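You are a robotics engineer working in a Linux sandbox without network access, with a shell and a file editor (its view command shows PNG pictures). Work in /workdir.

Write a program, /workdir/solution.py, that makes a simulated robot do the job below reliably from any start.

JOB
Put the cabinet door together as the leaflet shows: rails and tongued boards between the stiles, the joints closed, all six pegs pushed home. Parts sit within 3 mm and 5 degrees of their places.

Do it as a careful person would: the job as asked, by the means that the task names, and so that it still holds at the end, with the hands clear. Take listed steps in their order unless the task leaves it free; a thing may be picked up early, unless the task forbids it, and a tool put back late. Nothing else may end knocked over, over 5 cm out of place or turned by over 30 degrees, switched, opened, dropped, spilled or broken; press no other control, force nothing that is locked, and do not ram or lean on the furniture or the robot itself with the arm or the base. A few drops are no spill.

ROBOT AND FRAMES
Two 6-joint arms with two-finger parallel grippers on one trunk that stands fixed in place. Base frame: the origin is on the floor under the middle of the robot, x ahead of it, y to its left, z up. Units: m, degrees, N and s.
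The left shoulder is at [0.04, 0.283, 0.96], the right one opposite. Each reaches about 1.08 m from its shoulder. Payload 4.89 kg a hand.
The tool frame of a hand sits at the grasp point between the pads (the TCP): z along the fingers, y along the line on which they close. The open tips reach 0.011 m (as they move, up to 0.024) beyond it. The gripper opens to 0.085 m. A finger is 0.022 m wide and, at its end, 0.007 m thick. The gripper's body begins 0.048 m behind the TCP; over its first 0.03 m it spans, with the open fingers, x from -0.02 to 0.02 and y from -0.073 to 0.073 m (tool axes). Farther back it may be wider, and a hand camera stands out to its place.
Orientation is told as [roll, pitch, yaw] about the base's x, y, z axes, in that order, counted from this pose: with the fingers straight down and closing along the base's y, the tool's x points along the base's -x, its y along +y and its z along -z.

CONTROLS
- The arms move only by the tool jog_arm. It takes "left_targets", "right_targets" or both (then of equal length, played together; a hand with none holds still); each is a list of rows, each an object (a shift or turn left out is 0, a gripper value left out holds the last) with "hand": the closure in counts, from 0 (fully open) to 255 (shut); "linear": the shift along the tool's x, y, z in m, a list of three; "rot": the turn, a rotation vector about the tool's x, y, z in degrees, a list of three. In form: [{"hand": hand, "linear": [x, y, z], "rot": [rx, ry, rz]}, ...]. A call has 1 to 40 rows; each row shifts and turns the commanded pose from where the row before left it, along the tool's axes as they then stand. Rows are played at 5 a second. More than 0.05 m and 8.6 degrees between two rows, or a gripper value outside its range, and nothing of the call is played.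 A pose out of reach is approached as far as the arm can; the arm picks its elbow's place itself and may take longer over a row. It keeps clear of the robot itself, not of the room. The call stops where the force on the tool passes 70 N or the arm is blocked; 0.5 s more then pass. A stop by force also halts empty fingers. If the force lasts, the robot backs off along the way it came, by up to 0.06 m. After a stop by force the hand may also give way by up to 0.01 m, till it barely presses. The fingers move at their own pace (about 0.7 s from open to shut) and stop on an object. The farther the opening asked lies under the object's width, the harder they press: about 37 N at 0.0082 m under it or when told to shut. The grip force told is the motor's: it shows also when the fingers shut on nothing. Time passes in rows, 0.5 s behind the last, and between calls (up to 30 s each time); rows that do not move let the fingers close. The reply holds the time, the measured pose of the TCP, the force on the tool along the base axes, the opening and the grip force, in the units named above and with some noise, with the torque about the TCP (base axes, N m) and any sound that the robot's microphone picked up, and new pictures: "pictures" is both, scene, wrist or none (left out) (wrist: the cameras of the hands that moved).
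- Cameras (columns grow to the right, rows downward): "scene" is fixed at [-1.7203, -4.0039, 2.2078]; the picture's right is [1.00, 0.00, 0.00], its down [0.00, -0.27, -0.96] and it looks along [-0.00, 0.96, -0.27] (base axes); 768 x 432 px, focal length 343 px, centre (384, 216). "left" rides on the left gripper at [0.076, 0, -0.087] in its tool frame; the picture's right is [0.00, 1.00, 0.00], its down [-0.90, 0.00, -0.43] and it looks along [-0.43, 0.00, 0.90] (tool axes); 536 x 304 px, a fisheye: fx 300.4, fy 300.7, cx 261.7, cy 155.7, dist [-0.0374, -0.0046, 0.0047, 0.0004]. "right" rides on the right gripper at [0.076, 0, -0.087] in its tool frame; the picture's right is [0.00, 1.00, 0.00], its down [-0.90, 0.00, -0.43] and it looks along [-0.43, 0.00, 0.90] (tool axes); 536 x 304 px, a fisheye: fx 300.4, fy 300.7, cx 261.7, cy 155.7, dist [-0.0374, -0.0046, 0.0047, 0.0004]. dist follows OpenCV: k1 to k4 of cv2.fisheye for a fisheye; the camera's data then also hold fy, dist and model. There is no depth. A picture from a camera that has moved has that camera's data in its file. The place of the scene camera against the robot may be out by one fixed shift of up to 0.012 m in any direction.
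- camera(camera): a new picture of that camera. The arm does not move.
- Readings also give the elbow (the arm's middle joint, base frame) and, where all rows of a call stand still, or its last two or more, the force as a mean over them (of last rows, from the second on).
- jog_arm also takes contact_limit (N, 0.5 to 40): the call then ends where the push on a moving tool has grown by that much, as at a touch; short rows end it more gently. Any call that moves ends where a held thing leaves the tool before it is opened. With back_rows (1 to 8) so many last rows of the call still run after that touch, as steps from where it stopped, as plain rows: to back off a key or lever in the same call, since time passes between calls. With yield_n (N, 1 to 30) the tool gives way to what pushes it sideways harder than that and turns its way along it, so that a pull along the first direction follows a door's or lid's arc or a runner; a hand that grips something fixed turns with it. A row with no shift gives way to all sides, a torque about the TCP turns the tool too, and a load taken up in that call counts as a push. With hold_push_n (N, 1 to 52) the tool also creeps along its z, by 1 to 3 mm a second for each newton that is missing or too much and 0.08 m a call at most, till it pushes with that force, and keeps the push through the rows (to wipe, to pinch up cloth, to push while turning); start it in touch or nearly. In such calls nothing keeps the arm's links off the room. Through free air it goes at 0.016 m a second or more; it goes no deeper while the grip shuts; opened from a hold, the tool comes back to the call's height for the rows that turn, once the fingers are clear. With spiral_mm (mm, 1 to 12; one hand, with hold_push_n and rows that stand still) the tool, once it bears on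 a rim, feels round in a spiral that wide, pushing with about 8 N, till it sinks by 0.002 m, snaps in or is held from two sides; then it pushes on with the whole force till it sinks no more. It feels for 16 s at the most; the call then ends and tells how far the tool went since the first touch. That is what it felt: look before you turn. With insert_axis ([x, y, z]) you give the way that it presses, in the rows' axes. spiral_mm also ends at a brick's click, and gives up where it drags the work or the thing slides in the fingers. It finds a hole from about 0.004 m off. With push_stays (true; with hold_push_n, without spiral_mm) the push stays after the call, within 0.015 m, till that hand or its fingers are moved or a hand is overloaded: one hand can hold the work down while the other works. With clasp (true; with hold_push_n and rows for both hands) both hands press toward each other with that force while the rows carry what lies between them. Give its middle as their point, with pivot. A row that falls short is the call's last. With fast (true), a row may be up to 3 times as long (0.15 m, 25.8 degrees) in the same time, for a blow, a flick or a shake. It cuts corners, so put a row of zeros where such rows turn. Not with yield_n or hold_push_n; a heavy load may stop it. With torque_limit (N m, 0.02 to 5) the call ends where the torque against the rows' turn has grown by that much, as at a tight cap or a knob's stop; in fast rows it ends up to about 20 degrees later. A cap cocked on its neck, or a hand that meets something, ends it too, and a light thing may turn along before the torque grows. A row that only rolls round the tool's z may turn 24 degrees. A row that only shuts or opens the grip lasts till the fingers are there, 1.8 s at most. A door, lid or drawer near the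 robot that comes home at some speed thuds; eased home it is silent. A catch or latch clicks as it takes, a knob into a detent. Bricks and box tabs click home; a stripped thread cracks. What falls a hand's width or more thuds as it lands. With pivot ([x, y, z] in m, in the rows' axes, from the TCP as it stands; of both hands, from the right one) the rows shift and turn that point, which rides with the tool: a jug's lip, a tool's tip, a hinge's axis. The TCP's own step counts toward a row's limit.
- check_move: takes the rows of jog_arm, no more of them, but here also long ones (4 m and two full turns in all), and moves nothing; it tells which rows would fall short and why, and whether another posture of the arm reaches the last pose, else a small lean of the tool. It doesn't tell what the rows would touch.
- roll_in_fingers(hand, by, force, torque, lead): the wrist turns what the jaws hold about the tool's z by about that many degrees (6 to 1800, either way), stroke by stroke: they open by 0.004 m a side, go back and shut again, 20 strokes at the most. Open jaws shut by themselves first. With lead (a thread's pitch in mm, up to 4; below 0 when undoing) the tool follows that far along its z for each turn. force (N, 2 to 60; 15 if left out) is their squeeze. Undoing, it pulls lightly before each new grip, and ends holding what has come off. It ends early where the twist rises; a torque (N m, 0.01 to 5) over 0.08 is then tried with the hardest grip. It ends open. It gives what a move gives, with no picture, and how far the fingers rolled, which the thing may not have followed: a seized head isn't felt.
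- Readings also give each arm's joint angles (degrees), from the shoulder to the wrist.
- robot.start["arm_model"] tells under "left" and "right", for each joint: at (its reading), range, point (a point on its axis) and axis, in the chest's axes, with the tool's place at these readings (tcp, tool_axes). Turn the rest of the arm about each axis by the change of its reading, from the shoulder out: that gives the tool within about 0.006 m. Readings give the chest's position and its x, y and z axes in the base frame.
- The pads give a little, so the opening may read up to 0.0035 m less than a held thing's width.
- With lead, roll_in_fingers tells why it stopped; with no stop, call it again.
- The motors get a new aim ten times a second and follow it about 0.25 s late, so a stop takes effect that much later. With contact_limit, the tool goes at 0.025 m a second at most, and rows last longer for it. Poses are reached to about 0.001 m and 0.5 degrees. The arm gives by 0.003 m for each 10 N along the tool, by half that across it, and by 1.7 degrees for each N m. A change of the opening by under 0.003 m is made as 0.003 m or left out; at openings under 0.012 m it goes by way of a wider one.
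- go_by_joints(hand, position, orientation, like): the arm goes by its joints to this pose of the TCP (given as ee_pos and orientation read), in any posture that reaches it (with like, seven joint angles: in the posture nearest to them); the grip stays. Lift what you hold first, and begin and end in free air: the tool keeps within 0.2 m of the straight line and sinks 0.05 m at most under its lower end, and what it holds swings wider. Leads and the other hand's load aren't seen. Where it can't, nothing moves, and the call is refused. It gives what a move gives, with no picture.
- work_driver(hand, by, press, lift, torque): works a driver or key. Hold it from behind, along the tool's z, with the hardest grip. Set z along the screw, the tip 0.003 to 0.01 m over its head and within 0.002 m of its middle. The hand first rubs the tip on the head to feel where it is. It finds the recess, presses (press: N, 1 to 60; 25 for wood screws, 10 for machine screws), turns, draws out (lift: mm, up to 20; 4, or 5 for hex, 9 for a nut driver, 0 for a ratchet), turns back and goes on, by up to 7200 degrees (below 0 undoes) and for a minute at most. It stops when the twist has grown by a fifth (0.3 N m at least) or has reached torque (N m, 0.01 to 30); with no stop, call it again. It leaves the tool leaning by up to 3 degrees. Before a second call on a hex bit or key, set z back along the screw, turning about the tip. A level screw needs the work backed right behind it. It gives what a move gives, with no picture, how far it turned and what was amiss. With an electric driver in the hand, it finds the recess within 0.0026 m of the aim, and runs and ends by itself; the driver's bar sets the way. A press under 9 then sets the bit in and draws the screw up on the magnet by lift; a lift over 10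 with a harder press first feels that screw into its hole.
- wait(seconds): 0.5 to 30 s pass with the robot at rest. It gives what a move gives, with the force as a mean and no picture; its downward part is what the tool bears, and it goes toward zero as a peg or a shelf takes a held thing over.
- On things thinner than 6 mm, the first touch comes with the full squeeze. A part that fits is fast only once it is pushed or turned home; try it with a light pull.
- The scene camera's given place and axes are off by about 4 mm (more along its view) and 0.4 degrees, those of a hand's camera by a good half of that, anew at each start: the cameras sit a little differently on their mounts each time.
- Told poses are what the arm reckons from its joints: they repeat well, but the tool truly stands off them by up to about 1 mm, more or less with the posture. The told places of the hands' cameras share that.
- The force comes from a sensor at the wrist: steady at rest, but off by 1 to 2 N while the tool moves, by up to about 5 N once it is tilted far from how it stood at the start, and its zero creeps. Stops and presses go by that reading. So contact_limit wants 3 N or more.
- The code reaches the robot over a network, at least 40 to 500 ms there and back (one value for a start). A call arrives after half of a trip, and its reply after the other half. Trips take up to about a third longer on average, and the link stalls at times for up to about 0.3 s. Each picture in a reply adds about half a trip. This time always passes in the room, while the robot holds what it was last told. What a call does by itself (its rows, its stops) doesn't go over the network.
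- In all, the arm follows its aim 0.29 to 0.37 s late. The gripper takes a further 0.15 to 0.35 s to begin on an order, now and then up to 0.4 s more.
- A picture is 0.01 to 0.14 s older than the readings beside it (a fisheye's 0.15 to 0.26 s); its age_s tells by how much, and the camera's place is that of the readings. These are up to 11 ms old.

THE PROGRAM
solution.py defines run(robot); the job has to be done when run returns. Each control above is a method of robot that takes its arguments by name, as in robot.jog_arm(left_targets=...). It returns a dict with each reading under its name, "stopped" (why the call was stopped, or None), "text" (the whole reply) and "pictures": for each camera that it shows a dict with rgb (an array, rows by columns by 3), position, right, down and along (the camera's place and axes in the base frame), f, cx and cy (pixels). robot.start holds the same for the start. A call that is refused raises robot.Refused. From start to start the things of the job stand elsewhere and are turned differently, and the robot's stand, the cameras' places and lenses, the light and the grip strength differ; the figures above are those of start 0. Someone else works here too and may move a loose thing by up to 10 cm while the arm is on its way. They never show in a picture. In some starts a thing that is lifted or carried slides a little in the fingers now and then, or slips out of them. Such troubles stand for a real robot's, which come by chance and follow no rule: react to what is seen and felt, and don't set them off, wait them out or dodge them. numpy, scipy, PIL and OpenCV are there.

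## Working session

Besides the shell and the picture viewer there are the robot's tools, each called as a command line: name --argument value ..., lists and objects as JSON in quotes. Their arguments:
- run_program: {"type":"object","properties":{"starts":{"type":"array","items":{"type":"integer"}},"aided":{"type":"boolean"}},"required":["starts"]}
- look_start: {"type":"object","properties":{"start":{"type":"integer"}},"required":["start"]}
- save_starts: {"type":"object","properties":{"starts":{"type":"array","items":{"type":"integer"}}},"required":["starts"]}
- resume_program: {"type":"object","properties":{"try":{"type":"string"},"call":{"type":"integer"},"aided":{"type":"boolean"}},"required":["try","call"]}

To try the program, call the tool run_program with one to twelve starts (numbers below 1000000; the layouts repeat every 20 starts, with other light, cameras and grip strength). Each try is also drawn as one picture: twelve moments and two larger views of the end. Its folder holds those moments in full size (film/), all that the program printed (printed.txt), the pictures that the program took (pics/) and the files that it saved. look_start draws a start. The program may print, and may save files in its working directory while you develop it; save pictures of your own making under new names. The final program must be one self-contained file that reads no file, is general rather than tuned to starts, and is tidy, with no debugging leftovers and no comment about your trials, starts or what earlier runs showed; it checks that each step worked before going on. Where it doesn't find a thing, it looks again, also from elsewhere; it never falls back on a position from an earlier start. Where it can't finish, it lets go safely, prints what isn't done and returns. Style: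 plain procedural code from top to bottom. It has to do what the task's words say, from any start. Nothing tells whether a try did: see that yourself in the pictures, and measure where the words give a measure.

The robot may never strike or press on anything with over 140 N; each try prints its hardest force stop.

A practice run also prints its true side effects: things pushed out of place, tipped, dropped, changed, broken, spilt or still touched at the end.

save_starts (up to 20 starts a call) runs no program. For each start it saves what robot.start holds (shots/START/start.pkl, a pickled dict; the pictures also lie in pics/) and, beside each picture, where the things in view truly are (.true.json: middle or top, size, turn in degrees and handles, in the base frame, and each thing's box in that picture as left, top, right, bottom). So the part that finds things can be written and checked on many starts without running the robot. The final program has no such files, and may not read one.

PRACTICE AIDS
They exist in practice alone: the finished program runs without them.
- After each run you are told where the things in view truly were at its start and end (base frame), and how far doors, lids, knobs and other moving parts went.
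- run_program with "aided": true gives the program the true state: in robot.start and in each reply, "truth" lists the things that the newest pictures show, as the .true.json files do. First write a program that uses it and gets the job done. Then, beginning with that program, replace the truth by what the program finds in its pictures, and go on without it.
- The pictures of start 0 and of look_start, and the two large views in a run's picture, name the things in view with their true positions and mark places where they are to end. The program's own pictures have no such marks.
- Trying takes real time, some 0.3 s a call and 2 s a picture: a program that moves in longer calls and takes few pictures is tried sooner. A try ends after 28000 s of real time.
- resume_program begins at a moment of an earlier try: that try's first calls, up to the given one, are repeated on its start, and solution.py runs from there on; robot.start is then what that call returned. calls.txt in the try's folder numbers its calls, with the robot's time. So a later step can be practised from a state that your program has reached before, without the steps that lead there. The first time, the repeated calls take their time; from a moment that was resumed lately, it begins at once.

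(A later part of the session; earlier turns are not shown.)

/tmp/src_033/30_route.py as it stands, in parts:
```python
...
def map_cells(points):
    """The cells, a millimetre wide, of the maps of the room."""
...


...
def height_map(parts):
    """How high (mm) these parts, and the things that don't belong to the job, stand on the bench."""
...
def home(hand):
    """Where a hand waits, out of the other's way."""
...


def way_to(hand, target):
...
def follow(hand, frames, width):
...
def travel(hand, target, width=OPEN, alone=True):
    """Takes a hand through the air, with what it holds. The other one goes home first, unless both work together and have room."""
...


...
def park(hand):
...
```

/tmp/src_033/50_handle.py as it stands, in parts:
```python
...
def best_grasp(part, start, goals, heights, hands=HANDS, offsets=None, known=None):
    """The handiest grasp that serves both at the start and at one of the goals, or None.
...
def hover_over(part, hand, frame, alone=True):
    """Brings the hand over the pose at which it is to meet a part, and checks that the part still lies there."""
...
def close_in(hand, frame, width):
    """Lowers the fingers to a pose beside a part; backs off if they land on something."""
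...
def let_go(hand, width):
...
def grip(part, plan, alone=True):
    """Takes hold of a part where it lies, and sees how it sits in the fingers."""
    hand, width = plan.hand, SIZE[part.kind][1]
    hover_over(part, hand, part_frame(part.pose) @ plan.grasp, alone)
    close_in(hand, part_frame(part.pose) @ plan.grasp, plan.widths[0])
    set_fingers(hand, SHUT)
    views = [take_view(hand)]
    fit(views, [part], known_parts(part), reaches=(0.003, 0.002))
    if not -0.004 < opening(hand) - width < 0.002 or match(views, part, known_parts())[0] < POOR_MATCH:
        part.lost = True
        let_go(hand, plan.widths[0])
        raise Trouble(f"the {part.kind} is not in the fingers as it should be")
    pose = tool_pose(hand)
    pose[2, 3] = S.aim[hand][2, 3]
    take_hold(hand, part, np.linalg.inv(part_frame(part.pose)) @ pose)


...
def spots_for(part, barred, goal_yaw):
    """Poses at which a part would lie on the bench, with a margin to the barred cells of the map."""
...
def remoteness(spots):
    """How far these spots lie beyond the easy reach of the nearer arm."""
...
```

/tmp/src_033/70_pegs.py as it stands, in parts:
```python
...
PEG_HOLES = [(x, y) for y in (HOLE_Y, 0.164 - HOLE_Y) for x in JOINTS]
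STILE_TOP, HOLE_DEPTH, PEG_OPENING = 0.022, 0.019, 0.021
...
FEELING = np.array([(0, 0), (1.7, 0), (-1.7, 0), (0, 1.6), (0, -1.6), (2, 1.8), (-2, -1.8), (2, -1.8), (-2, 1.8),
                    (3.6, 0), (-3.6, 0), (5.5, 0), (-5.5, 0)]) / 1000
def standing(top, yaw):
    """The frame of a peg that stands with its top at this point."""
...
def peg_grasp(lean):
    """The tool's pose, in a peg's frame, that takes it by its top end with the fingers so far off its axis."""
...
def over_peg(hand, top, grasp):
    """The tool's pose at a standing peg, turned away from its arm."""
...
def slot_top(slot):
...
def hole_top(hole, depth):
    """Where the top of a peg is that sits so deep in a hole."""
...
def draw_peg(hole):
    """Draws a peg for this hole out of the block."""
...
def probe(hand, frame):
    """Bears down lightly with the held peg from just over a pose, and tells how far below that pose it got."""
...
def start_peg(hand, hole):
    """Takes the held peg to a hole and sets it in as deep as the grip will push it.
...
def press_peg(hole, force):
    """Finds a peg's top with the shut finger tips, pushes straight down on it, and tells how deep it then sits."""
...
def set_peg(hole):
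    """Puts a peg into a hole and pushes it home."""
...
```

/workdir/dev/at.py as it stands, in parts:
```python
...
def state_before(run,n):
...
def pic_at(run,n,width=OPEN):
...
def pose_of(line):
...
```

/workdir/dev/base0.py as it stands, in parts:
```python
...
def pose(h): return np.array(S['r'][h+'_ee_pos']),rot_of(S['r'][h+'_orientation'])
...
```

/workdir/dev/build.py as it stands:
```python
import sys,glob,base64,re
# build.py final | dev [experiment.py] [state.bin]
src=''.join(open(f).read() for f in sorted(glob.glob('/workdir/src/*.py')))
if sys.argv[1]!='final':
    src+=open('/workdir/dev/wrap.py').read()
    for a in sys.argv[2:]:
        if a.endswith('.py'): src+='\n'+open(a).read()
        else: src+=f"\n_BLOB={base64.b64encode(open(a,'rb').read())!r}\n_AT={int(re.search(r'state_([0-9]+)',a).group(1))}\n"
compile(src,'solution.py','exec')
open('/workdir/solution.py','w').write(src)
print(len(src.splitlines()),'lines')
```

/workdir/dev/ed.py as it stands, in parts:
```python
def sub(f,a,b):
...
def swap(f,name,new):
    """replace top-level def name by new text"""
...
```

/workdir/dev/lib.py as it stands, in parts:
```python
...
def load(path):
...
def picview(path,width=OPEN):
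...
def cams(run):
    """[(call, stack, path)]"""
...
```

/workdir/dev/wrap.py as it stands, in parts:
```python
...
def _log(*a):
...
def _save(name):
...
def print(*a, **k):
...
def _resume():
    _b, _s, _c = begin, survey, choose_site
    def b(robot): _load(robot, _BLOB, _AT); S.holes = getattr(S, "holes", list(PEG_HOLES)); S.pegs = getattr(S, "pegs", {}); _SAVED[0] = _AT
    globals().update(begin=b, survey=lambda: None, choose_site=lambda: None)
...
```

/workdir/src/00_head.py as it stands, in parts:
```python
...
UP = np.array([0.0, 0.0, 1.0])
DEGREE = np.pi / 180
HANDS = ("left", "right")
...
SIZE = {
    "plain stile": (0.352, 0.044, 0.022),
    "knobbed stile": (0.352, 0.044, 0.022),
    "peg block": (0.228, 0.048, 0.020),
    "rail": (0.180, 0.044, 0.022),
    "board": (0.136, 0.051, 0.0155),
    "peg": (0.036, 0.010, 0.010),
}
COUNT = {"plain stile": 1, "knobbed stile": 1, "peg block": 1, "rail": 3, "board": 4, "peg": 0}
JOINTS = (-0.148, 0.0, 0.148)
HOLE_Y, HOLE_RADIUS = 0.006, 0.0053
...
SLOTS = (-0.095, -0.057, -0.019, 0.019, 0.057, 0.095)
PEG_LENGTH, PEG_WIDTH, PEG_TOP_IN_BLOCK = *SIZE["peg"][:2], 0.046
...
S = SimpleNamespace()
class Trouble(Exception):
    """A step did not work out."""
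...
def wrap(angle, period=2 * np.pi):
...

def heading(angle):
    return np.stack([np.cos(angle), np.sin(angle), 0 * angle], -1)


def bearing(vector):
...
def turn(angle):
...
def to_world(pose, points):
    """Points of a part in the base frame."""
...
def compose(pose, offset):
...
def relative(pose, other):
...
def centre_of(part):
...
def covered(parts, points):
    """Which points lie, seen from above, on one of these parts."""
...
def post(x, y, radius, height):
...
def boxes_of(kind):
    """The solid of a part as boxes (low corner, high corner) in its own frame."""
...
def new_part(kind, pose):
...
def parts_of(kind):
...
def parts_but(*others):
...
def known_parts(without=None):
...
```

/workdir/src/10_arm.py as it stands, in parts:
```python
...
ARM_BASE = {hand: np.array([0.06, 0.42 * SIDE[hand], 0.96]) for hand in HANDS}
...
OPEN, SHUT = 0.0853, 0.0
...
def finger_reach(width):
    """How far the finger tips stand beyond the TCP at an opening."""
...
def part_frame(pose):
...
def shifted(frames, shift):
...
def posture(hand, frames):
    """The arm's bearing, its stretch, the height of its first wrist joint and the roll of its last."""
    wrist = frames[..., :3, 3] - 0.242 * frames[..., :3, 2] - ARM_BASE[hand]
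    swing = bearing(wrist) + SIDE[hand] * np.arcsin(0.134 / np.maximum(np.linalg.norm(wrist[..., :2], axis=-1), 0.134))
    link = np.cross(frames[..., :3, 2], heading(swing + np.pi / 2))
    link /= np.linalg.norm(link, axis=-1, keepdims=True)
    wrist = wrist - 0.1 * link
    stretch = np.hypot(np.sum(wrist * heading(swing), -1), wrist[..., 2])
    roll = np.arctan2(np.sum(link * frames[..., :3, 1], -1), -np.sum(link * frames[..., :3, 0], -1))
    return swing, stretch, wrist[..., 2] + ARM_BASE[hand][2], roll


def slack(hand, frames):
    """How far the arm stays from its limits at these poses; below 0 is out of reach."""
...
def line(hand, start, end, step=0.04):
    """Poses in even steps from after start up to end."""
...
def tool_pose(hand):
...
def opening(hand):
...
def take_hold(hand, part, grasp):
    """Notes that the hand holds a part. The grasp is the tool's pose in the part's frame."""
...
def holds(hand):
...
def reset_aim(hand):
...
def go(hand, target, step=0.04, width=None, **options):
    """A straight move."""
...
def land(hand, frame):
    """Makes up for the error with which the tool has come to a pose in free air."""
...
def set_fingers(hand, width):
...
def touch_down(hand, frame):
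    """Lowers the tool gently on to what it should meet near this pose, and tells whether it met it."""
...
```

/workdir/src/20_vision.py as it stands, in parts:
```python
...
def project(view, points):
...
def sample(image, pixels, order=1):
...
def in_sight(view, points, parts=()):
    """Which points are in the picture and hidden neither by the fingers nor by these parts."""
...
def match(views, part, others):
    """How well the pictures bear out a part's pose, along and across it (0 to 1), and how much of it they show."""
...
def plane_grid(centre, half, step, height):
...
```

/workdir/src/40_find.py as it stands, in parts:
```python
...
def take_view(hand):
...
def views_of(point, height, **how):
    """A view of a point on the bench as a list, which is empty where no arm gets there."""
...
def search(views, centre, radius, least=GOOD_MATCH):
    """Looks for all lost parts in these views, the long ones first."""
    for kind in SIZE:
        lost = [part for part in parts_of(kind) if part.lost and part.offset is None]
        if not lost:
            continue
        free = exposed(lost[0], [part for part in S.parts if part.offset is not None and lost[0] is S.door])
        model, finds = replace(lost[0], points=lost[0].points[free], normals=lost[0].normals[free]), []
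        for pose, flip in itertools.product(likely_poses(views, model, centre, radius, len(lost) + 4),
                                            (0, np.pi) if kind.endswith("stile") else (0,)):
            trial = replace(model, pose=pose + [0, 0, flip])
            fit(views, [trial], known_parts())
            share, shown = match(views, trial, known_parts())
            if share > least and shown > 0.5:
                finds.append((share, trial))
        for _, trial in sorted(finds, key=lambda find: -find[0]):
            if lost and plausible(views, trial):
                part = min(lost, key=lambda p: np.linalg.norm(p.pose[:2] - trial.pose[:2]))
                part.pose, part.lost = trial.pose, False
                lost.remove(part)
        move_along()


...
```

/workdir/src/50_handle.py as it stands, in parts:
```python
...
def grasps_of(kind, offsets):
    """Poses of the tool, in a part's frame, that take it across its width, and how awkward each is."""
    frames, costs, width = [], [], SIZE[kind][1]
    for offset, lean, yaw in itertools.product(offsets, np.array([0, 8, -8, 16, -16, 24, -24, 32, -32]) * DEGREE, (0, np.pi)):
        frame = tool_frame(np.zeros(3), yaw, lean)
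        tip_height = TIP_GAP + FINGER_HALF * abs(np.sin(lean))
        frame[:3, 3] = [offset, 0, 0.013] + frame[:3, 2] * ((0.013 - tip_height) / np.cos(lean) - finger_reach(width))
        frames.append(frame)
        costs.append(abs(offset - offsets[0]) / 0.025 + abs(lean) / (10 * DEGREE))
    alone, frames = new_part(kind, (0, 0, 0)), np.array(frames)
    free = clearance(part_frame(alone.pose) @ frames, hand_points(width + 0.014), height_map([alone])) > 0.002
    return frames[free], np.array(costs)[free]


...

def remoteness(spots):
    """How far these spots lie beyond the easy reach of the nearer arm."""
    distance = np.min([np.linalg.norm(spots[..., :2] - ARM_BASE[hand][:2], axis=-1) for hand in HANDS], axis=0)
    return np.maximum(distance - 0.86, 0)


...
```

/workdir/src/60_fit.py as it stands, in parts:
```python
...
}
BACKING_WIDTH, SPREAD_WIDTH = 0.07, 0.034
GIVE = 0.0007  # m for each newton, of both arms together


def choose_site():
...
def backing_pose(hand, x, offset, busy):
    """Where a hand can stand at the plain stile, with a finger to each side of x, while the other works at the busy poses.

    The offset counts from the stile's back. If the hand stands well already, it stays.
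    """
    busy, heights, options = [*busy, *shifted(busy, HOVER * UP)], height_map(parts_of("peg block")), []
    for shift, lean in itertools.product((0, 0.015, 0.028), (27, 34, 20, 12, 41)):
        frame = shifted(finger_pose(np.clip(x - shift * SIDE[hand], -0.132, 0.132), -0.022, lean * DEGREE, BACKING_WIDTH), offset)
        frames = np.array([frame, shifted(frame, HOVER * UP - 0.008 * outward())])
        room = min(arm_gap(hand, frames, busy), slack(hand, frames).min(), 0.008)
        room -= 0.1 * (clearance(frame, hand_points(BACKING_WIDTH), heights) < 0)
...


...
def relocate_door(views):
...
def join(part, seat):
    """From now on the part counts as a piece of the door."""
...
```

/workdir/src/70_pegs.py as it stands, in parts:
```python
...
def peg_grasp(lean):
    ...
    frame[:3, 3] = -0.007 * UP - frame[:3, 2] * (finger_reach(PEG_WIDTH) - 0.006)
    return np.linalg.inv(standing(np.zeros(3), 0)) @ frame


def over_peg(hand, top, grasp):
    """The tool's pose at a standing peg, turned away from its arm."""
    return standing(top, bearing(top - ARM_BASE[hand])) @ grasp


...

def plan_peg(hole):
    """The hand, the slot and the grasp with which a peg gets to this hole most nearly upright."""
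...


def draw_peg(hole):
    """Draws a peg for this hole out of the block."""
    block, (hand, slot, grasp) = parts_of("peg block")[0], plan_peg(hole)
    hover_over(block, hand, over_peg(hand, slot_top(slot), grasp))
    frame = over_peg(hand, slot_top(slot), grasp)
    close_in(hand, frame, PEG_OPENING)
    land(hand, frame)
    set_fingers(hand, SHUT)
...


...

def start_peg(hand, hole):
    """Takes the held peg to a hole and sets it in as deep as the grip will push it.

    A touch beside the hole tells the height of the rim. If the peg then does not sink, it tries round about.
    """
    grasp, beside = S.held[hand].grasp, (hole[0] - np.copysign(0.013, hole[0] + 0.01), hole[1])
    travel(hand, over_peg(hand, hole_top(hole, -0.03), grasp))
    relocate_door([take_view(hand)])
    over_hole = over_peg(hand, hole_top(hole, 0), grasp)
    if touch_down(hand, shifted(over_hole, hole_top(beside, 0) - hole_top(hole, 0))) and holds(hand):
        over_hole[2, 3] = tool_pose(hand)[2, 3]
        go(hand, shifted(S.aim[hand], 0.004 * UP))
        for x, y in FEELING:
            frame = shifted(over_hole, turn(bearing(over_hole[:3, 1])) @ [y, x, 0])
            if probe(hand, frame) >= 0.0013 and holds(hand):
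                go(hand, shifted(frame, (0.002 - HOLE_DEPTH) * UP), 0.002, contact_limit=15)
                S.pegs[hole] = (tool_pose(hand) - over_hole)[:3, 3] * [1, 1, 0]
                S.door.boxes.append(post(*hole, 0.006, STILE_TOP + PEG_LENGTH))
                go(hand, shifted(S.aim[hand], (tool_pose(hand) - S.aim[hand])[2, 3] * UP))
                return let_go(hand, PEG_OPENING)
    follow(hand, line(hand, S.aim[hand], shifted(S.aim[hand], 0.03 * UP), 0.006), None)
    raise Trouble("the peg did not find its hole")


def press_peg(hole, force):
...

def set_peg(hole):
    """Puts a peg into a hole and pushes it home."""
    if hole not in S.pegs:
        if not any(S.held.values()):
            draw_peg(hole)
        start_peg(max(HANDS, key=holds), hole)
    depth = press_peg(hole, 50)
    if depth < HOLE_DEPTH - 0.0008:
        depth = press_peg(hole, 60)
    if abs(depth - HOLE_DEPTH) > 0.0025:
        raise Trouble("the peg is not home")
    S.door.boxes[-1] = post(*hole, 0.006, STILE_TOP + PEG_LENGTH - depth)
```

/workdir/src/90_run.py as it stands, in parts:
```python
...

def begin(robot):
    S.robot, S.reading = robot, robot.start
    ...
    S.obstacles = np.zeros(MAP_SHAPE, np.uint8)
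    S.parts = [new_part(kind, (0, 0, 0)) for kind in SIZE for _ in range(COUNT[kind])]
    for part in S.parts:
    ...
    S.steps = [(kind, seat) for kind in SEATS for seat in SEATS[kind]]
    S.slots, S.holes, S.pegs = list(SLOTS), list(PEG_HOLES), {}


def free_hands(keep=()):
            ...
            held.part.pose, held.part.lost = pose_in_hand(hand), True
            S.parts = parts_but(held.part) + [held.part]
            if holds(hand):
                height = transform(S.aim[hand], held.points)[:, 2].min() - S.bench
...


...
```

```bash
cd /workdir && cp -r src /tmp/src_035 && cat > /tmp/p3.py <<'E'
exec(open('/workdir/dev/ed.py').read())
sub('src/60_fit.py','''BACKING_WIDTH, SPREAD_WIDTH = 0.07, 0.034
''','''BACKING_WIDTH, SPREAD_WIDTH = 0.07, 0.034
# How far the backing hand may stand off the line of the push, and lean. Too much of both would fold a finger tip.
STANCES = ((0, 27), (0, 20), (0, 12), (0, 34), (0.015, 12), (0.015, 20), (0.015, 27), (0, 41), (0.028, 12), (0.028, 20), (0.015, 34))
''')
sub('src/60_fit.py','''itertools.product((0, 0.015, 0.028), (27, 34, 20, 12, 41)):''','STANCES:')
sub('src/60_fit.py','''slack(hand, frames).min(), 0.008)''','slack(hand, frames).min(), 0.005)')
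E
python3 /tmp/p3.py; cat > /tmp/a.py <<'E'
exec(open('/workdir/dev/at.py').read())
for run in ('runs/035_start128','runs/035_start117','runs/035_start121'):
    L=open(run+'/log.txt').read().split('\n'); n=0; out=[]
    for i,l in enumerate(L):
        m=re.match(r'(\d+) ',l)
        if m:n=int(m.group(1))
        if 'match grip' in l:
            kind=re.search(r'match grip (.*?) \[',l)[1]
            prev=[x for x in L[:i] if 'match update '+kind in x and np.linalg.norm(pose_of(x)[:2]-pose_of(l)[:2])<0.01]
            if not prev: continue
            state_before(run,n); v=pic_at(run,n,SIZE[kind][1]); o=[]
            for reaches in ((0.003,0.002),(0.007,0.003,0.002)):
                p=new_part(kind,pose_of(prev[-1])); p0=p.pose; fit([v],[p],[],reaches=reaches); e=relative(p0,p.pose)
                o.append('%.1f %.1f %.1f m%.2f'%(e[0]*1000,e[1]*1000,np.degrees(e[2]),match([v],p,[])[0]))
            if o[0]!=o[1] and kind=='board' or 'm0.' in o[1] and 'm0.9' not in o[1]: print(run[-3:],n,kind,' | '.join(o))
E
python3 /tmp/a.py
```

```text
128 167 rail -0.6 0.3 0.0 m0.59 | -0.6 0.3 0.0 m0.59
128 212 board -0.0 0.3 0.1 m0.70 | -0.0 0.3 0.1 m0.70
128 252 board -0.0 -0.5 -0.1 m0.50 | -0.0 -0.5 -0.1 m0.50
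128 344 board 2.1 0.2 -0.4 m1.00 | 2.1 0.2 -0.5 m1.00
128 366 board -0.2 -0.2 0.1 m0.50 | -0.2 -0.3 0.2 m0.50
128 386 board 0.0 0.3 -0.3 m0.00 | -3.6 0.3 -0.3 m1.00
128 408 board -0.0 0.2 -0.0 m0.00 | -4.5 0.3 -0.1 m1.00
128 430 board 0.0 0.1 -0.6 m0.00 | -3.6 0.1 -0.3 m1.00
128 452 board 0.0 0.3 -0.8 m0.00 | -4.4 0.3 -0.2 m1.00
128 474 board -3.0 0.4 -0.2 m1.00 | -2.9 0.4 -0.3 m1.00
117 227 board 0.1 -0.6 0.3 m0.57 | 0.1 -0.6 0.3 m0.57
117 246 board -1.8 0.6 -0.6 m1.00 | -1.8 0.7 -0.7 m1.00
117 267 board -0.2 0.7 -0.1 m0.89 | -0.2 0.7 -0.1 m0.89
117 323 board 1.9 -0.7 -0.6 m1.00 | 1.8 -0.7 -0.6 m1.00
117 369 board -0.5 0.3 -0.0 m0.50 | -0.5 0.3 -0.0 m0.50
117 389 board 0.0 0.2 -0.1 m0.00 | -3.4 0.1 0.1 m1.00
117 433 board 0.0 0.4 0.0 m0.50 | 0.0 0.3 0.0 m0.50
117 452 board 2.7 -0.1 -0.1 m1.00 | 2.7 -0.1 -0.2 m1.00
121 257 board 0.7 0.1 -0.2 m1.00 | 0.7 0.1 -0.3 m1.00
121 284 board -0.9 0.5 0.4 m0.50 | -0.9 0.5 0.4 m0.50
121 327 board 0.3 -0.2 0.1 m1.00 | 0.3 -0.3 0.1 m1.00
```

```bash
cd /workdir && python3 - <<'E'
exec(open('/workdir/dev/ed.py').read())
sub('src/50_handle.py','fit(views, [part], known_parts(part), reaches=(0.003, 0.002))','fit(views, [part], known_parts(part), reaches=(0.007, 0.003, 0.002))')
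E
cat > dev/e4.py <<'E'
def _main(robot):
    begin(robot)
    ims = []
    for hole, share in zip(PEG_HOLES, (0.12, 0.3, 0.5, 0.65, 0.8, 0.95)):
        draw_peg(hole); hand = max(HANDS, key=holds); grasp = S.held[hand].grasp
        frames = way_to(hand, over_peg(hand, hole_top(hole, -0.03), grasp))
        k = max(1, int(share * len(frames)))
        rows, aim = [], S.aim[hand]
        for i, frame in enumerate(frames):
            step, aim = np.linalg.inv(aim) @ frame, frame
            rows.append({"linear": step[:3, 3].round(7).tolist(), "rot": Rotation.from_matrix(step[:3, :3]).as_rotvec(degrees=True).round(5).tolist(), **({"hand": 190} if i >= k - 2 else {})})
        S.reading = robot.jog_arm(**{hand + "_targets": rows}); reset_aim(hand); S.held[hand] = None
        _log("EXP drop near", frames[k][:3, 3], len(frames))
    for p in ([0.7, 0.25], [0.73, 0.05], [0.73, -0.1]):
        for v in views_of(np.array([*p, S.bench]), 0.24): ims.append(v.rgb[::-1, ::-1, ::-1].astype(np.uint8))
    cv2.imwrite("both.png", cv2.resize(np.vstack(ims), None, fx=1.5, fy=1.5, interpolation=cv2.INTER_CUBIC))
    for h in HANDS: park(h)
    _save("end")
E
python3 dev/build.py dev dev/e4.py runs/027_start1/state_0533*.bin
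```

```text
1957 lines
```

resume_program --try "027_start1" --call 533

```text
start 1: the program ran to its end; ended at 1468 s after 57 calls; force stops 0; side effects: none; picture: runs/037_start1/film.png
truly, at the start (base frame, m): plain door stile middle [0.877, -0.043, 0.751], turned 119.0 degrees; knobbed door stile middle [0.685, -0.029, 0.764], turned -83.0 degrees; door rail middle [0.878, 0.207, 0.751], turned -103.0 degrees; door rail middle [0.929, 0.312, 0.751], turned -91.0 degrees; door rail middle [0.93, 0.392, 0.751], turned -83.0 degrees; tongued board middle [0.709, -0.27, 0.749], turned -91.0 degrees; tongued board middle [0.747, -0.396, 0.749], turned -69.0 degrees; tongued board middle [0.895, -0.263, 0.749], turned -96.0 degrees; tongued board middle [0.957, -0.389, 0.749], turned -61.0 degrees; door peg middle [0.701, 0.434, 0.768], turned -93.0 degrees; door peg middle [0.699, 0.396, 0.768], turned -93.0 degrees; door peg middle [0.697, 0.358, 0.768], turned -93.0 degrees; door peg middle [0.695, 0.32, 0.768], turned -93.0 degrees; door peg middle [0.693, 0.282, 0.768], turned -93.0 degrees; door peg middle [0.691, 0.244, 0.768], turned -93.0 degrees; peg block middle [0.696, 0.339, 0.75], turned -93.0 degrees
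truly, at the end (base frame, m): plain door stile middle [0.657, -0.022, 0.751], turned 85.0 degrees; knobbed door stile middle [0.821, -0.036, 0.764], turned 85.0 degrees; door rail middle [0.752, 0.118, 0.751], turned -95.0 degrees; door rail middle [0.739, -0.029, 0.751], turned -95.0 degrees; door rail middle [0.726, -0.177, 0.751], turned -95.0 degrees; tongued board middle [0.734, -0.077, 0.749], turned -95.0 degrees; tongued board middle [0.748, 0.07, 0.749], turned -95.0 degrees; tongued board middle [0.73, -0.128, 0.749], turned -95.0 degrees; tongued board middle [0.742, 0.019, 0.749], turned -95.0 degrees; door peg middle [0.793, -0.237, 0.745], turned 172.0 degrees; door peg middle [0.785, 0.076, 0.776], turned -118.0 degrees; door peg middle [0.805, 0.182, 0.745], turned -137.0 degrees; door peg middle [0.65, 0.116, 0.767], turned -58.0 degrees; door peg middle [0.692, 0.282, 0.768], turned -88.0 degrees; door peg middle [0.691, 0.244, 0.768], turned -97.0 degrees; peg block middle [0.696, 0.339, 0.75], turned -93.0 degrees
calls 590 real 74
```

View /workdir/runs/037_start1/both.png

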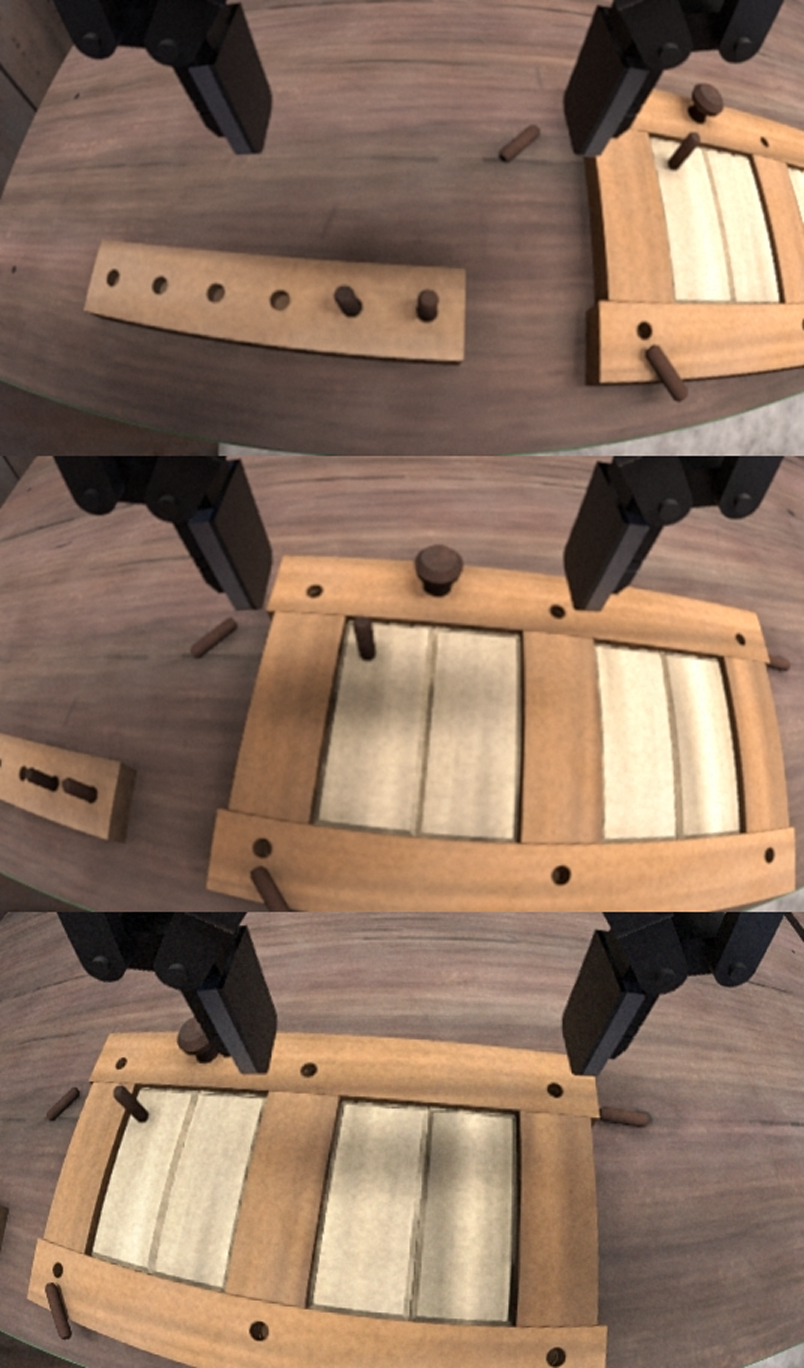

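```bash
cd /workdir; grep EXP runs/037_start1/log.txt; cat shots/1/pics/*left*.true.json 2>/dev/null | python3 -c "
import json,sys
d=json.load(sys.stdin); t=d['things'] if isinstance(d,dict) else d
print([x for x in t if 'peg' in x['name']][:1])" | cut -c1-600
```

```text
EXP drop near [0.6912 0.2441 0.8392] 7
EXP drop near [0.686  0.2058 0.8392] 12
EXP drop near [0.6712 0.0561 0.8387] 17
EXP drop near [0.8094 0.1467 0.8391] 11
EXP drop near [0.8054 0.0002 0.8383] 16
EXP drop near [ 0.7978 -0.18    0.8383] 20
[{'name': 'door peg', 'centre': [0.701, 0.434, 0.768], 'size': [0.01, 0.01, 0.036], 'yaw': -93.0, 'tilt': 0, 'foot_top_z': [0.75, 0.786], 'box': [352, 152, 364, 167]}]
```

```bash
cd /workdir && cat > /tmp/pegfind.py <<'E'
# Points on the outline of a peg, in parts of its half length and half width, and the way out at each.
RIM = np.array([(x, y, 0, y) for x in (-0.7, -0.25, 0.25, 0.7) for y in (1, -1)] + [(x, y, x, 0) for x in (1, -1) for y in (0.3, -0.3)])


def unit(vectors):
    return vectors / np.linalg.norm(vectors, axis=-1, keepdims=True)


def peg_likeness(views, pegs, margin):
    """How clearly (up to 1) the views show a dark peg for each row of a middle and an axis."""
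    total, count = 0, 0
    for view in views:
        rays = unit(pegs[:, :3] - view.position)
        across = unit(np.cross(pegs[:, 3:], rays))
        along = np.cross(rays, across)
        half = sum(size / 2 * np.abs(np.sum(unit(pegs[:, 3:]) * way, 1)) for size, way in ((PEG_LENGTH, along), (0.008, rays)))
        rim = pegs[:, :3] + RIM[:, 0, None, None] * half[:, None] * along + RIM[:, 1, None, None] * PEG_WIDTH / 2 * across
        out = margin * (RIM[:, 2, None, None] * along + RIM[:, 3, None, None] * across)
        inner, outer = (np.log(sample(view.light, project(view, points)) + 10) for points in (rim - out, rim + out))
        seen = in_sight(view, pegs[:, :3], known_parts())
        total, count = total + seen * np.tanh((outer - inner) / 0.2).mean(0), count + seen
    return total / np.maximum(count, 2)


def fit_peg(views, peg):
    """Tries ever smaller changes to a peg's middle and axis, and gives the best likeness and that peg."""
    changes = np.random.default_rng(0).normal(size=(400, 6)) * [1, 1, 1, 70, 70, 70]
    for size in (0.003, 0.002, 0.0015, 0.001, 0.0007, 0.0005):
        pegs = peg + size * changes
        peg = pegs[np.argsort(-peg_likeness(views, pegs, max(size, 0.0015)))[:20]].mean(0)
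        peg[3:] = unit(peg[3:])
    return peg_likeness(views, peg[None], 0.0015)[0], peg


def likely_pegs(views, centre):
    """The places round a centre at which the views best show a loose peg, lying or standing."""
    spots = plane_grid(centre, 0.17, 0.003, 0).reshape(-1, 3)
    spots[:, 2] += height_map(known_parts())[map_cells(spots)] / 1000
    ways = [(UP, PEG_LENGTH / 2)] + [(axis, PEG_WIDTH / 2) for axis in heading(np.arange(12) * np.pi / 12)]
    pegs = np.concatenate([np.column_stack([spots + lift * UP, np.tile(axis, (len(spots), 1))]) for axis, lift in ways])
    scores, finds = peg_likeness(views, pegs, 0.003), []
    for _ in range(12):
        peg = pegs[scores.argmax()]
        scores[np.linalg.norm(pegs[:, :3] - peg[:3], axis=1) < 0.012] = -1
        finds.append(fit_peg(views, peg))
    return sorted(finds, key=lambda find: -find[0])
E
cat > /tmp/a.py <<'E'
exec(open('/workdir/dev/at.py').read()); exec(open('/tmp/pegfind.py').read())
run='runs/037_start1'; load(glob.glob(run+'/state_*end.bin')[0])
vs=[picview(c[2]) for c in cams(run)[-3:]]
for c in ([0.72,0.17,0],[0.75,-0.1,0]):
    t=time.time()
    for s,p in likely_pegs(vs,np.array(c)): print('%.2f'%s,p)
    print(time.time()-t)
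E
python3 /tmp/a.py
```

```text
1.00 [ 0.6929  0.2821  0.7757 -0.093  -0.0656  0.9935]
1.00 [ 0.785   0.0763  0.7765 -0.0535 -0.0236  0.9983]
0.97 [ 0.6912  0.2445  0.7776 -0.0858  0.0235  0.996 ]
0.94 [ 0.8062  0.1817  0.7442 -0.6779  0.7352 -0.0049]
0.92 [ 0.65    0.1161  0.7663  0.8223  0.569  -0.0045]
0.82 [ 0.6627  0.1218  0.7622  0.9705  0.2412 -0.0031]
0.75 [ 0.6939  0.2927  0.7612  0.0759  0.9158 -0.3944]
0.67 [0.6409 0.0958 0.759  0.0435 0.0646 0.997 ]
0.66 [ 0.6433  0.1132  0.7515  0.2494  0.9507 -0.1841]
0.65 [ 0.8155  0.0476  0.7657 -0.8687  0.4837  0.1068]
0.64 [ 0.7949  0.0642  0.7624 -0.6073  0.7802 -0.15  ]
0.58 [ 0.802   0.0235  0.7622 -0.0532  0.9913 -0.1201]
2.7408204078674316
0.71 [ 0.7727 -0.1569  0.7584  0.9884  0.1245 -0.0875]
0.69 [ 0.7904 -0.2398  0.7448 -0.2482  0.9515  0.1819]
0.65 [ 0.8039 -0.0195  0.7659 -0.5618  0.8245  0.068 ]
0.65 [ 0.8155  0.0476  0.7657 -0.8687  0.4837  0.1068]
0.64 [ 0.7949  0.0642  0.7624 -0.6073  0.7802 -0.15  ]
0.63 [ 0.6864 -0.1508  0.7599  0.9935 -0.0839  0.0773]
0.62 [ 0.7871 -0.2293  0.7453  0.0318  0.9951  0.0941]
0.59 [ 0.7411 -0.1538  0.7607 -0.9554  0.2941 -0.0254]
0.59 [ 0.7884 -0.1446  0.7576  0.367   0.9292 -0.0442]
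0.57 [ 0.7605 -0.1568  0.7608 -0.9595  0.2797 -0.0342]
0.57 [ 0.7266 -0.1525  0.7602 -0.952   0.3056 -0.0152]
0.56 [ 0.7012 -0.1504  0.7601  0.9908  0.1259 -0.0501]
2.5830516815185547
```

```bash
cd /workdir && cat > /tmp/a.py <<'E'
exec(open('/workdir/dev/at.py').read())
seen=set()
for run in sorted(glob.glob('runs/03[35]_*')):
    if run[-3:] in seen: continue
    seen.add(run[-3:])
    load(sorted(glob.glob(run+'/state_*.bin'))[0]); b=parts_of('peg block')[0]
    vs=[picview(c[2]) for c in cams(run)[:8]]
    pts=to_world(b.pose,[(x,0,0.038) for x in SLOTS]); g=plane_grid(S.middle,0.15,0.01,0).reshape(-1,3); g=g[~covered(S.parts,g)]
    v=min(vs,key=lambda v:np.linalg.norm(v.position[:2]-b.pose[:2])+(not in_sight(v,pts).all()))
    g=g[in_sight(v,g,S.parts)]
    col=lambda p:np.median(np.stack([sample(v.rgb[...,c],project(v,p)) for c in range(3)],-1),0)
    a,c=col(pts),col(g); print(run[-3:],a.round(),c.round(),'%.2f'%np.log((c@WOOD_LIGHT+10)/(a@WOOD_LIGHT+10)), 'green %.2f blue %.2f'%tuple(np.log((c[1:]+10)/(a[1:]+10))))
E
python3 /tmp/a.py
```

```text
100 [62. 48. 41.] [127. 104.  93.] 0.66 green 0.68 blue 0.70
102 [60. 45. 39.] [125. 102.  90.] 0.69 green 0.71 blue 0.71
104 [43. 33. 28.] [104.  87.  78.] 0.78 green 0.80 blue 0.83
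107 [62. 47. 41.] [130. 107.  96.] 0.69 green 0.72 blue 0.73
112 [49. 34. 27.] [115.  92.  78.] 0.80 green 0.83 blue 0.86
113 [59. 43. 34.] [131. 107.  90.] 0.76 green 0.80 blue 0.81
114 [58. 44. 37.] [144. 118. 101.] 0.84 green 0.86 blue 0.86
115 [51. 37. 31.] [143. 112.  98.] 0.94 green 0.95 blue 0.97
116 [71. 55. 51.] [145. 120. 112.] 0.67 green 0.69 blue 0.70
117 [48. 36. 29.] [123. 100.  84.] 0.85 green 0.86 blue 0.87
118 [47. 35. 28.] [119.  92.  77.] 0.82 green 0.83 blue 0.83
119 [53. 40. 33.] [140. 115. 103.] 0.90 green 0.93 blue 0.96
121 [60. 45. 36.] [127. 101.  86.] 0.69 green 0.70 blue 0.74
123 [74. 54. 43.] [151. 118.  99.] 0.67 green 0.70 blue 0.72
125 [56. 42. 35.] [129. 105.  94.] 0.78 green 0.81 blue 0.84
126 [56. 43. 36.] [123. 100.  87.] 0.71 green 0.73 blue 0.75
128 [50. 37. 29.] [124. 100.  84.] 0.82 green 0.85 blue 0.87
```

```bash
cd /workdir && cat > /tmp/p4.py <<'E'
exec(open('/workdir/dev/ed.py').read())
open('/workdir/src/80_stray.py','w').write('''# ---------------------------------------------------------------- a peg that has fallen

# Points on a peg's outline, in parts of its half length and half width, and the way out at each.
RIM = np.array([(x, y, 0, y) for x in (-0.7, -0.25, 0.25, 0.7) for y in (1, -1)]
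               + [(x, y, x, 0) for x in (1, -1) for y in (0.3, -0.3)]).T[..., None, None]


def peg_likeness(views, heights, pegs, margin):
    """How clearly (up to 1) the views show a dark peg, for each row of a middle and an axis."""
    total, count, middles, axes = 0, 0, pegs[:, :3], unit(pegs[:, 3:])
    for view in views:
        rays = unit(middles - view.position)
        across = unit(np.cross(axes, rays))
        along = np.cross(rays, across)
        half = sum(size * np.abs(np.sum(axes * way, 1, keepdims=True)) for size, way in ((PEG_LENGTH / 2, along), (0.004, rays)))
        rim = middles + RIM[0] * half * along + RIM[1] * PEG_WIDTH / 2 * across
        out = margin * (RIM[2] * along + RIM[3] * across)
        inner, outer = (np.log(sample(view.light, project(view, points)) + 10) for points in (rim - out, rim + out))
        seen = in_sight(view, middles, known_parts()) & (S.bench + heights[map_cells(rim + out)] / 1000 < middles[:, 2] + 0.004)
        total, count = total + np.sum(seen * np.tanh((outer - inner) / 0.3), 0), count + seen.sum(0)
    return total / np.maximum(count, 20)


def fit_peg(views, heights, peg):
    """Tries ever smaller changes to a peg's middle and axis. Gives the likeness that it gets to, and that peg."""
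    changes = np.random.default_rng(0).normal(size=(400, 6)) * [1, 1, 1, 70, 70, 70]
    for size in (0.003, 0.002, 0.0015, 0.001, 0.0007, 0.0005):
        pegs = peg + size * changes
        peg = pegs[np.argsort(-peg_likeness(views, heights, pegs, max(size, 0.0015)))[:20]].mean(0)
        peg[3:] = unit(peg[3:])
    return peg_likeness(views, heights, peg[None], 0.0015)[0], peg


def likely_pegs(views, heights, centre):
    """The places round a centre at which the views show something like a loose peg, the best first."""
    spots = plane_grid(centre, 0.17, 0.003, 0).reshape(-1, 3)
    spots[:, 2] += heights[map_cells(spots)] / 1000
    ways = [(UP, PEG_LENGTH / 2)] + [(axis, PEG_WIDTH / 2) for axis in heading(np.arange(12) * np.pi / 12)]
    pegs = np.concatenate([np.column_stack([spots + lift * UP, np.tile(axis, (len(spots), 1))]) for axis, lift in ways])
    scores, finds = peg_likeness(views, heights, pegs, 0.003), []
    for _ in range(12):
        peg = pegs[scores.argmax()]
        scores[np.linalg.norm(pegs[:, :3] - peg[:3], axis=1) < 0.012] = -1
        finds.append(fit_peg(views, heights, peg))
    return [peg for likeness, peg in sorted(finds, key=lambda find: -find[0])[:2] if likeness > 0.45]


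def views_round(point, height):
    return [view for swivel, lean in ((70, 0), (0, 20), (-70, 0))
            for view in views_of(point, height, swivel=swivel * DEGREE, least_lean=lean)]


def find_peg(place):
    """Looks for a loose peg at a place, then all over the bench. Gives its middle, and its axis from foot to top."""
    heights = height_map(S.parts)
    others = [S.middle + turn(S.ahead) @ [depth, side, 0] for depth in (-0.1, 0.15) for side in (-0.4, -0.13, 0.13, 0.4)]
    for centre in [place] + sorted(others, key=lambda other: np.linalg.norm(other - place)):
        for peg in likely_pegs(views_round(centre, 0.27), heights, centre):
            likeness, peg = fit_peg(views_round(peg[:3], 0.16), heights, peg)
            if likeness > 0.7:
                return peg[:3], np.copysign(1, peg[5]) * peg[3:]
    raise Trouble("a peg is not to be found")


def pinch(peg, plan):
    """Takes hold of a lying peg, with the finger tips all but on what it lies on."""
    hand, frame, width = plan.hand, part_frame(peg.pose) @ plan.grasp, SIZE[peg.kind][1]
    growth = finger_reach(width) - finger_reach(plan.widths[0])
    travel(hand, shifted(frame, HOVER * UP))
    close_in(hand, shifted(frame, 0.003 * UP), plan.widths[0])
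    go(hand, shifted(frame, -(0.005 + growth) * UP), 0.001, contact_limit=4)
    go(hand, shifted(S.aim[hand], (0.001 + growth) * UP))
    nip(hand, peg, plan.widths[0])


def shift_peg(middle, axis, hole):
    """Stands a lying peg up on a free spot. Where there is no room for that, it lays it there, by its sides or by its ends."""
    heights, yaws = height_map(S.parts), np.arange(12) * np.pi / 6
    lift = max(middle[2] - PEG_WIDTH / 2 - S.bench, heights[map_cells(middle)] / 1000)
    pose = np.array([*middle[:2], bearing(axis), lift, -np.arcsin(axis[2]) * (axis[2] > 0.1), 0])
    spot = free_spot(hole)
    upright = [standing_pose(spot + PEG_LENGTH * UP, yaw) for yaw in yaws]
    lying = [(*spot[:2], yaw) for yaw in yaws]
    for kind, start, goals in (("peg", pose, upright), ("peg", pose * [1, 1, 1, 1, -1, 1] + [0, 0, np.pi, 0, 0, 0], upright),
                               ("peg", pose, lying), ("crosswise peg", [*middle[:2], pose[2] + np.pi / 2, lift, 0, 0], lying)):
        S.stray = new_part(kind, start)
        plan = best_grasp(S.stray, start, goals, heights, offsets=(0,) if kind == "peg" else (0, 0.007, -0.007))
        if plan:
            pinch(S.stray, plan)
            return put_peg(plan.hand, plan.goal)
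    raise Trouble("the fingers do not get at the peg")


def fetch_peg(hole):
    """Finds the peg that has fallen, and takes it by its top, unless it stands in a slot or a hole."""
    for _ in range(5):
        middle, axis = find_peg(centre_of(S.stray))
        if axis[2] > 0.93:
            break
        shift_peg(middle, axis, hole)
    else:
        raise Trouble("the peg does not stand")
    slots = [slot for slot in SLOTS if np.linalg.norm((slot_top(slot) - middle)[:2]) < 0.004]
    holes = [each for each in S.holes if np.linalg.norm((hole_top(each, 0) - middle)[:2]) < 0.003]
    if slots or holes:
        note_slots({*S.slots, *slots})
        for each in holes:
            note_peg(each, 0, np.zeros(3))
    else:
        top = middle + PEG_LENGTH / 2 * UP
        hand, _, grasp = plan_peg(hole, [top])
        travel(hand, shifted(over_peg(hand, top, grasp), HOVER * UP))
        take_peg(hand, top, grasp)


''')
sub('src/00_head.py','''    "peg": (0.036, 0.010, 0.010),
}
COUNT = {"plain stile": 1, "knobbed stile": 1, "peg block": 1, "rail": 3, "board": 4, "peg": 0}''','''    "peg": (0.036, 0.010, 0.010),
    "crosswise peg": (0.010, 0.036, 0.010),
}
COUNT = {"plain stile": 1, "knobbed stile": 1, "peg block": 1, "rail": 3, "board": 4}''')
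sub('src/00_head.py','''def heading(angle):''','''def unit(vectors):
    return vectors / np.linalg.norm(vectors, axis=-1, keepdims=True)


def heading(angle):''')
sub('src/10_arm.py','''    link = np.cross(frames[..., :3, 2], heading(swing + np.pi / 2))
    link /= np.linalg.norm(link, axis=-1, keepdims=True)
''','''    link = unit(np.cross(frames[..., :3, 2], heading(swing + np.pi / 2)))
''')
sub('src/40_find.py','    for kind in SIZE:\n','    for kind in COUNT:\n')
sub('src/50_handle.py','''    for offset, lean, yaw in itertools.product(offsets, np.array([0, 8, -8, 16, -16, 24, -24, 32, -32]) * DEGREE, (0, np.pi)):''',
'''    leans = np.array([0, 12, -12, 40, -50] if kind.endswith("peg") else [0, 8, -8, 16, -16, 24, -24, 32, -32]) * DEGREE
    for offset, lean, yaw in itertools.product(offsets, leans, (0, np.pi)):''')
f='src/70_pegs.py'
swap(f,'standing','''def standing_pose(top, yaw):
    """The pose of a peg that stands with its top at this point."""
    x, y, z = top + PEG_WIDTH / 2 * heading(yaw) - PEG_LENGTH / 2 * UP
    return np.array([x, y, yaw, z - S.bench, -np.pi / 2, 0])''')
sub(f,'np.linalg.inv(standing(np.zeros(3), 0)) @ frame','np.linalg.inv(part_frame(standing_pose(np.zeros(3), 0))) @ frame')
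sub(f,'return standing(top, bearing(top - ARM_BASE[hand])) @ grasp','return part_frame(standing_pose(top, bearing(top - ARM_BASE[hand]))) @ grasp')
swap(f,'plan_peg','''def note_slots(slots):
    """Notes in which slots of the block there are pegs."""
    S.slots = sorted(slots)
    parts_of("peg block")[0].boxes = boxes_of("peg block")[:1] + [post(x, 0, 0.006, PEG_TOP_IN_BLOCK) for x in slots]


def note_peg(hole, depth, shift):
    """Notes that the peg last taken sits so deep in a hole, and how far aside of it the fingers found the way in."""
    S.pegs[hole], S.stray = shift, None
    S.door.boxes = [box for box in S.door.boxes if not np.allclose(np.mean(box, 0)[:2], hole)]
    S.door.boxes.append(post(*hole, 0.006, STILE_TOP + PEG_LENGTH - depth))


def free_spot(hole):
    """A spot on the bench near a hole, with room all round it."""
    barred = cv2.dilate(height_map(S.parts) | S.off_bench, np.ones((121, 121)))
    spots = spots_for(new_part("peg", (0, 0, 0)), barred, 0)
    x, y, _ = spots[np.argmin(np.linalg.norm(spots[:, :2] - hole_top(hole, 0)[:2], axis=1) + 5 * remoteness(spots, 0.7))]
    return np.array([x, y, S.bench])


def plan_peg(hole, tops):
    """The hand, the number of one of these standing pegs and the grasp with which it gets to a hole most nearly upright."""
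    for lean in np.arange(0, 45, 5) * DEGREE:
        grasp, options = peg_grasp(lean), []
        for hand, (i, top) in itertools.product(HANDS, enumerate(tops)):
            frames = np.array([over_peg(hand, point, grasp) for point in (top, hole_top(hole, 0))])
            room = min(slack(hand, frames).min(), slack(hand, shifted(frames, HOVER * UP)).min())
            options.append((min(room, 0.03), -np.linalg.norm(top - hole_top(hole, 0)), hand, i))
        room, _, hand, i = max(options)
        if room > 0.008:
            return hand, i, grasp
    raise Trouble("no arm gets from the peg to the hole")


def nip(hand, peg, width):
    """Shuts the fingers on a peg, and checks that they have it."""
    set_fingers(hand, SHUT)
    if abs(opening(hand) - SIZE[peg.kind][1]) > 0.003:
        let_go(hand, width)
        raise Trouble("the fingers missed the peg")
    S.stray = peg
    take_hold(hand, peg, np.linalg.inv(part_frame(peg.pose)) @ tool_pose(hand))


def take_peg(hand, top, grasp):
    """Takes a standing peg, over which the hand is, by its top."""
    frame = over_peg(hand, top, grasp)
    close_in(hand, frame, PEG_OPENING)
    land(hand, frame)
    nip(hand, new_part("peg", standing_pose(top, bearing(top - ARM_BASE[hand]))), PEG_OPENING)


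def put_peg(hand, pose):
    """Sets the held peg down on the bench."""
    peg, target = S.held[hand].part, part_frame(pose) @ S.held[hand].grasp
    travel(hand, shifted(target, 0.025 * UP))
    touch_down(hand, target)
    peg.pose = pose
    let_go(hand, SIZE[peg.kind][1] + 0.011)''')
swap(f,'draw_peg','''def draw_peg(hole):
    """Draws a peg for this hole out of the block."""
    hand, i, grasp = plan_peg(hole, [slot_top(slot) for slot in S.slots])
    hover_over(parts_of("peg block")[0], hand, over_peg(hand, slot_top(S.slots[i]), grasp))
    take_peg(hand, slot_top(S.slots[i]), grasp)
    note_slots(S.slots[:i] + S.slots[i + 1:])
    follow(hand, line(hand, S.aim[hand], shifted(S.aim[hand], 0.02 * UP), 0.004), None)''')
swap(f,'start_peg','''def start_peg(hand, hole):
    """Takes the held peg to a hole and sets it in as deep as the grip will push it.

    A touch beside the hole tells the height of the rim. If the peg then does not sink, it tries round about.
    If that fails too, the peg is set down, to be taken afresh.
    """
    grasp, beside = S.held[hand].grasp, (hole[0] - np.copysign(0.013, hole[0] + 0.01), hole[1])
    travel(hand, over_peg(hand, hole_top(hole, -0.03), grasp))
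    relocate_door([take_view(hand)])
    over_hole = over_peg(hand, hole_top(hole, 0), grasp)
    if touch_down(hand, shifted(over_hole, hole_top(beside, 0) - hole_top(hole, 0))) and holds(hand):
        over_hole[2, 3] = tool_pose(hand)[2, 3]
        go(hand, shifted(S.aim[hand], 0.004 * UP))
        for x, y in FEELING:
            frame = shifted(over_hole, turn(bearing(over_hole[:3, 1])) @ [y, x, 0])
            if holds(hand) and probe(hand, frame) >= 0.0013 and holds(hand):
                go(hand, shifted(frame, (0.002 - HOLE_DEPTH) * UP), 0.002, contact_limit=15)
                note_peg(hole, 0, (tool_pose(hand) - over_hole)[:3, 3] * [1, 1, 0])
                go(hand, shifted(S.aim[hand], (tool_pose(hand) - S.aim[hand])[2, 3] * UP))
                return let_go(hand, PEG_OPENING)
    follow(hand, line(hand, S.aim[hand], shifted(S.aim[hand], 0.03 * UP), 0.006), None)
    spot = free_spot(hole)
    put_peg(hand, standing_pose(spot + PEG_LENGTH * UP, bearing(spot - ARM_BASE[hand])))
    raise Trouble("the peg did not find its hole")''')
swap(f,'set_peg','')
s=open('/workdir/'+f).read().rstrip('\n')+'\n\n\n'; open('/workdir/'+f,'w').write(s)
sub('src/90_run.py','''def begin(robot):''','''def set_peg(hole):
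    """Puts a peg into a hole and pushes it home."""
    while hole not in S.pegs:
        if any(S.held.values()):
            start_peg(max(HANDS, key=holds), hole)
        elif S.stray:
            fetch_peg(hole)
        else:
            draw_peg(hole)
    depth = press_peg(hole, 50)
    if depth < HOLE_DEPTH - 0.0008:
        depth = press_peg(hole, 60)
    note_peg(hole, min(depth, HOLE_DEPTH), S.pegs[hole])
    if depth > HOLE_DEPTH + 0.0025:
        S.stray = new_part("peg", compose(S.door.pose, (*hole, 0)))
        del S.pegs[hole], S.door.boxes[-1]
    if abs(depth - HOLE_DEPTH) > 0.0025:
        raise Trouble("the peg is not home")


def begin(robot):''')
sub('src/90_run.py','for kind in SIZE for _','for kind in COUNT for _')
sub('src/90_run.py','S.slots, S.holes, S.pegs = list(SLOTS), list(PEG_HOLES), {}','S.slots, S.holes, S.pegs, S.stray = list(SLOTS), list(PEG_HOLES), {}, None')
sub('src/90_run.py','''            S.parts = parts_but(held.part) + [held.part]
''','')
sub('src/50_handle.py','''def remoteness(spots):''','def remoteness(spots, reach=0.86):')
sub('src/50_handle.py','distance - 0.86','distance - reach')
sub('dev/wrap.py','S.pegs = getattr(S, "pegs", {});','S.pegs = getattr(S, "pegs", {}); S.stray = getattr(S, "stray", None);')
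E
python3 /tmp/p4.py && python3 dev/build.py dev && grep -n "keep" src/90_run.py
```

```text
2102 lines
40:def free_hands(keep=()):
41:    """Notes what has slipped, sets down what is still held unless it is of a kind to keep, and takes the hands off the door."""
43:        if held and not (holds(hand) and held.part.kind in keep):
59:                free_hands(keep=["peg"])
```

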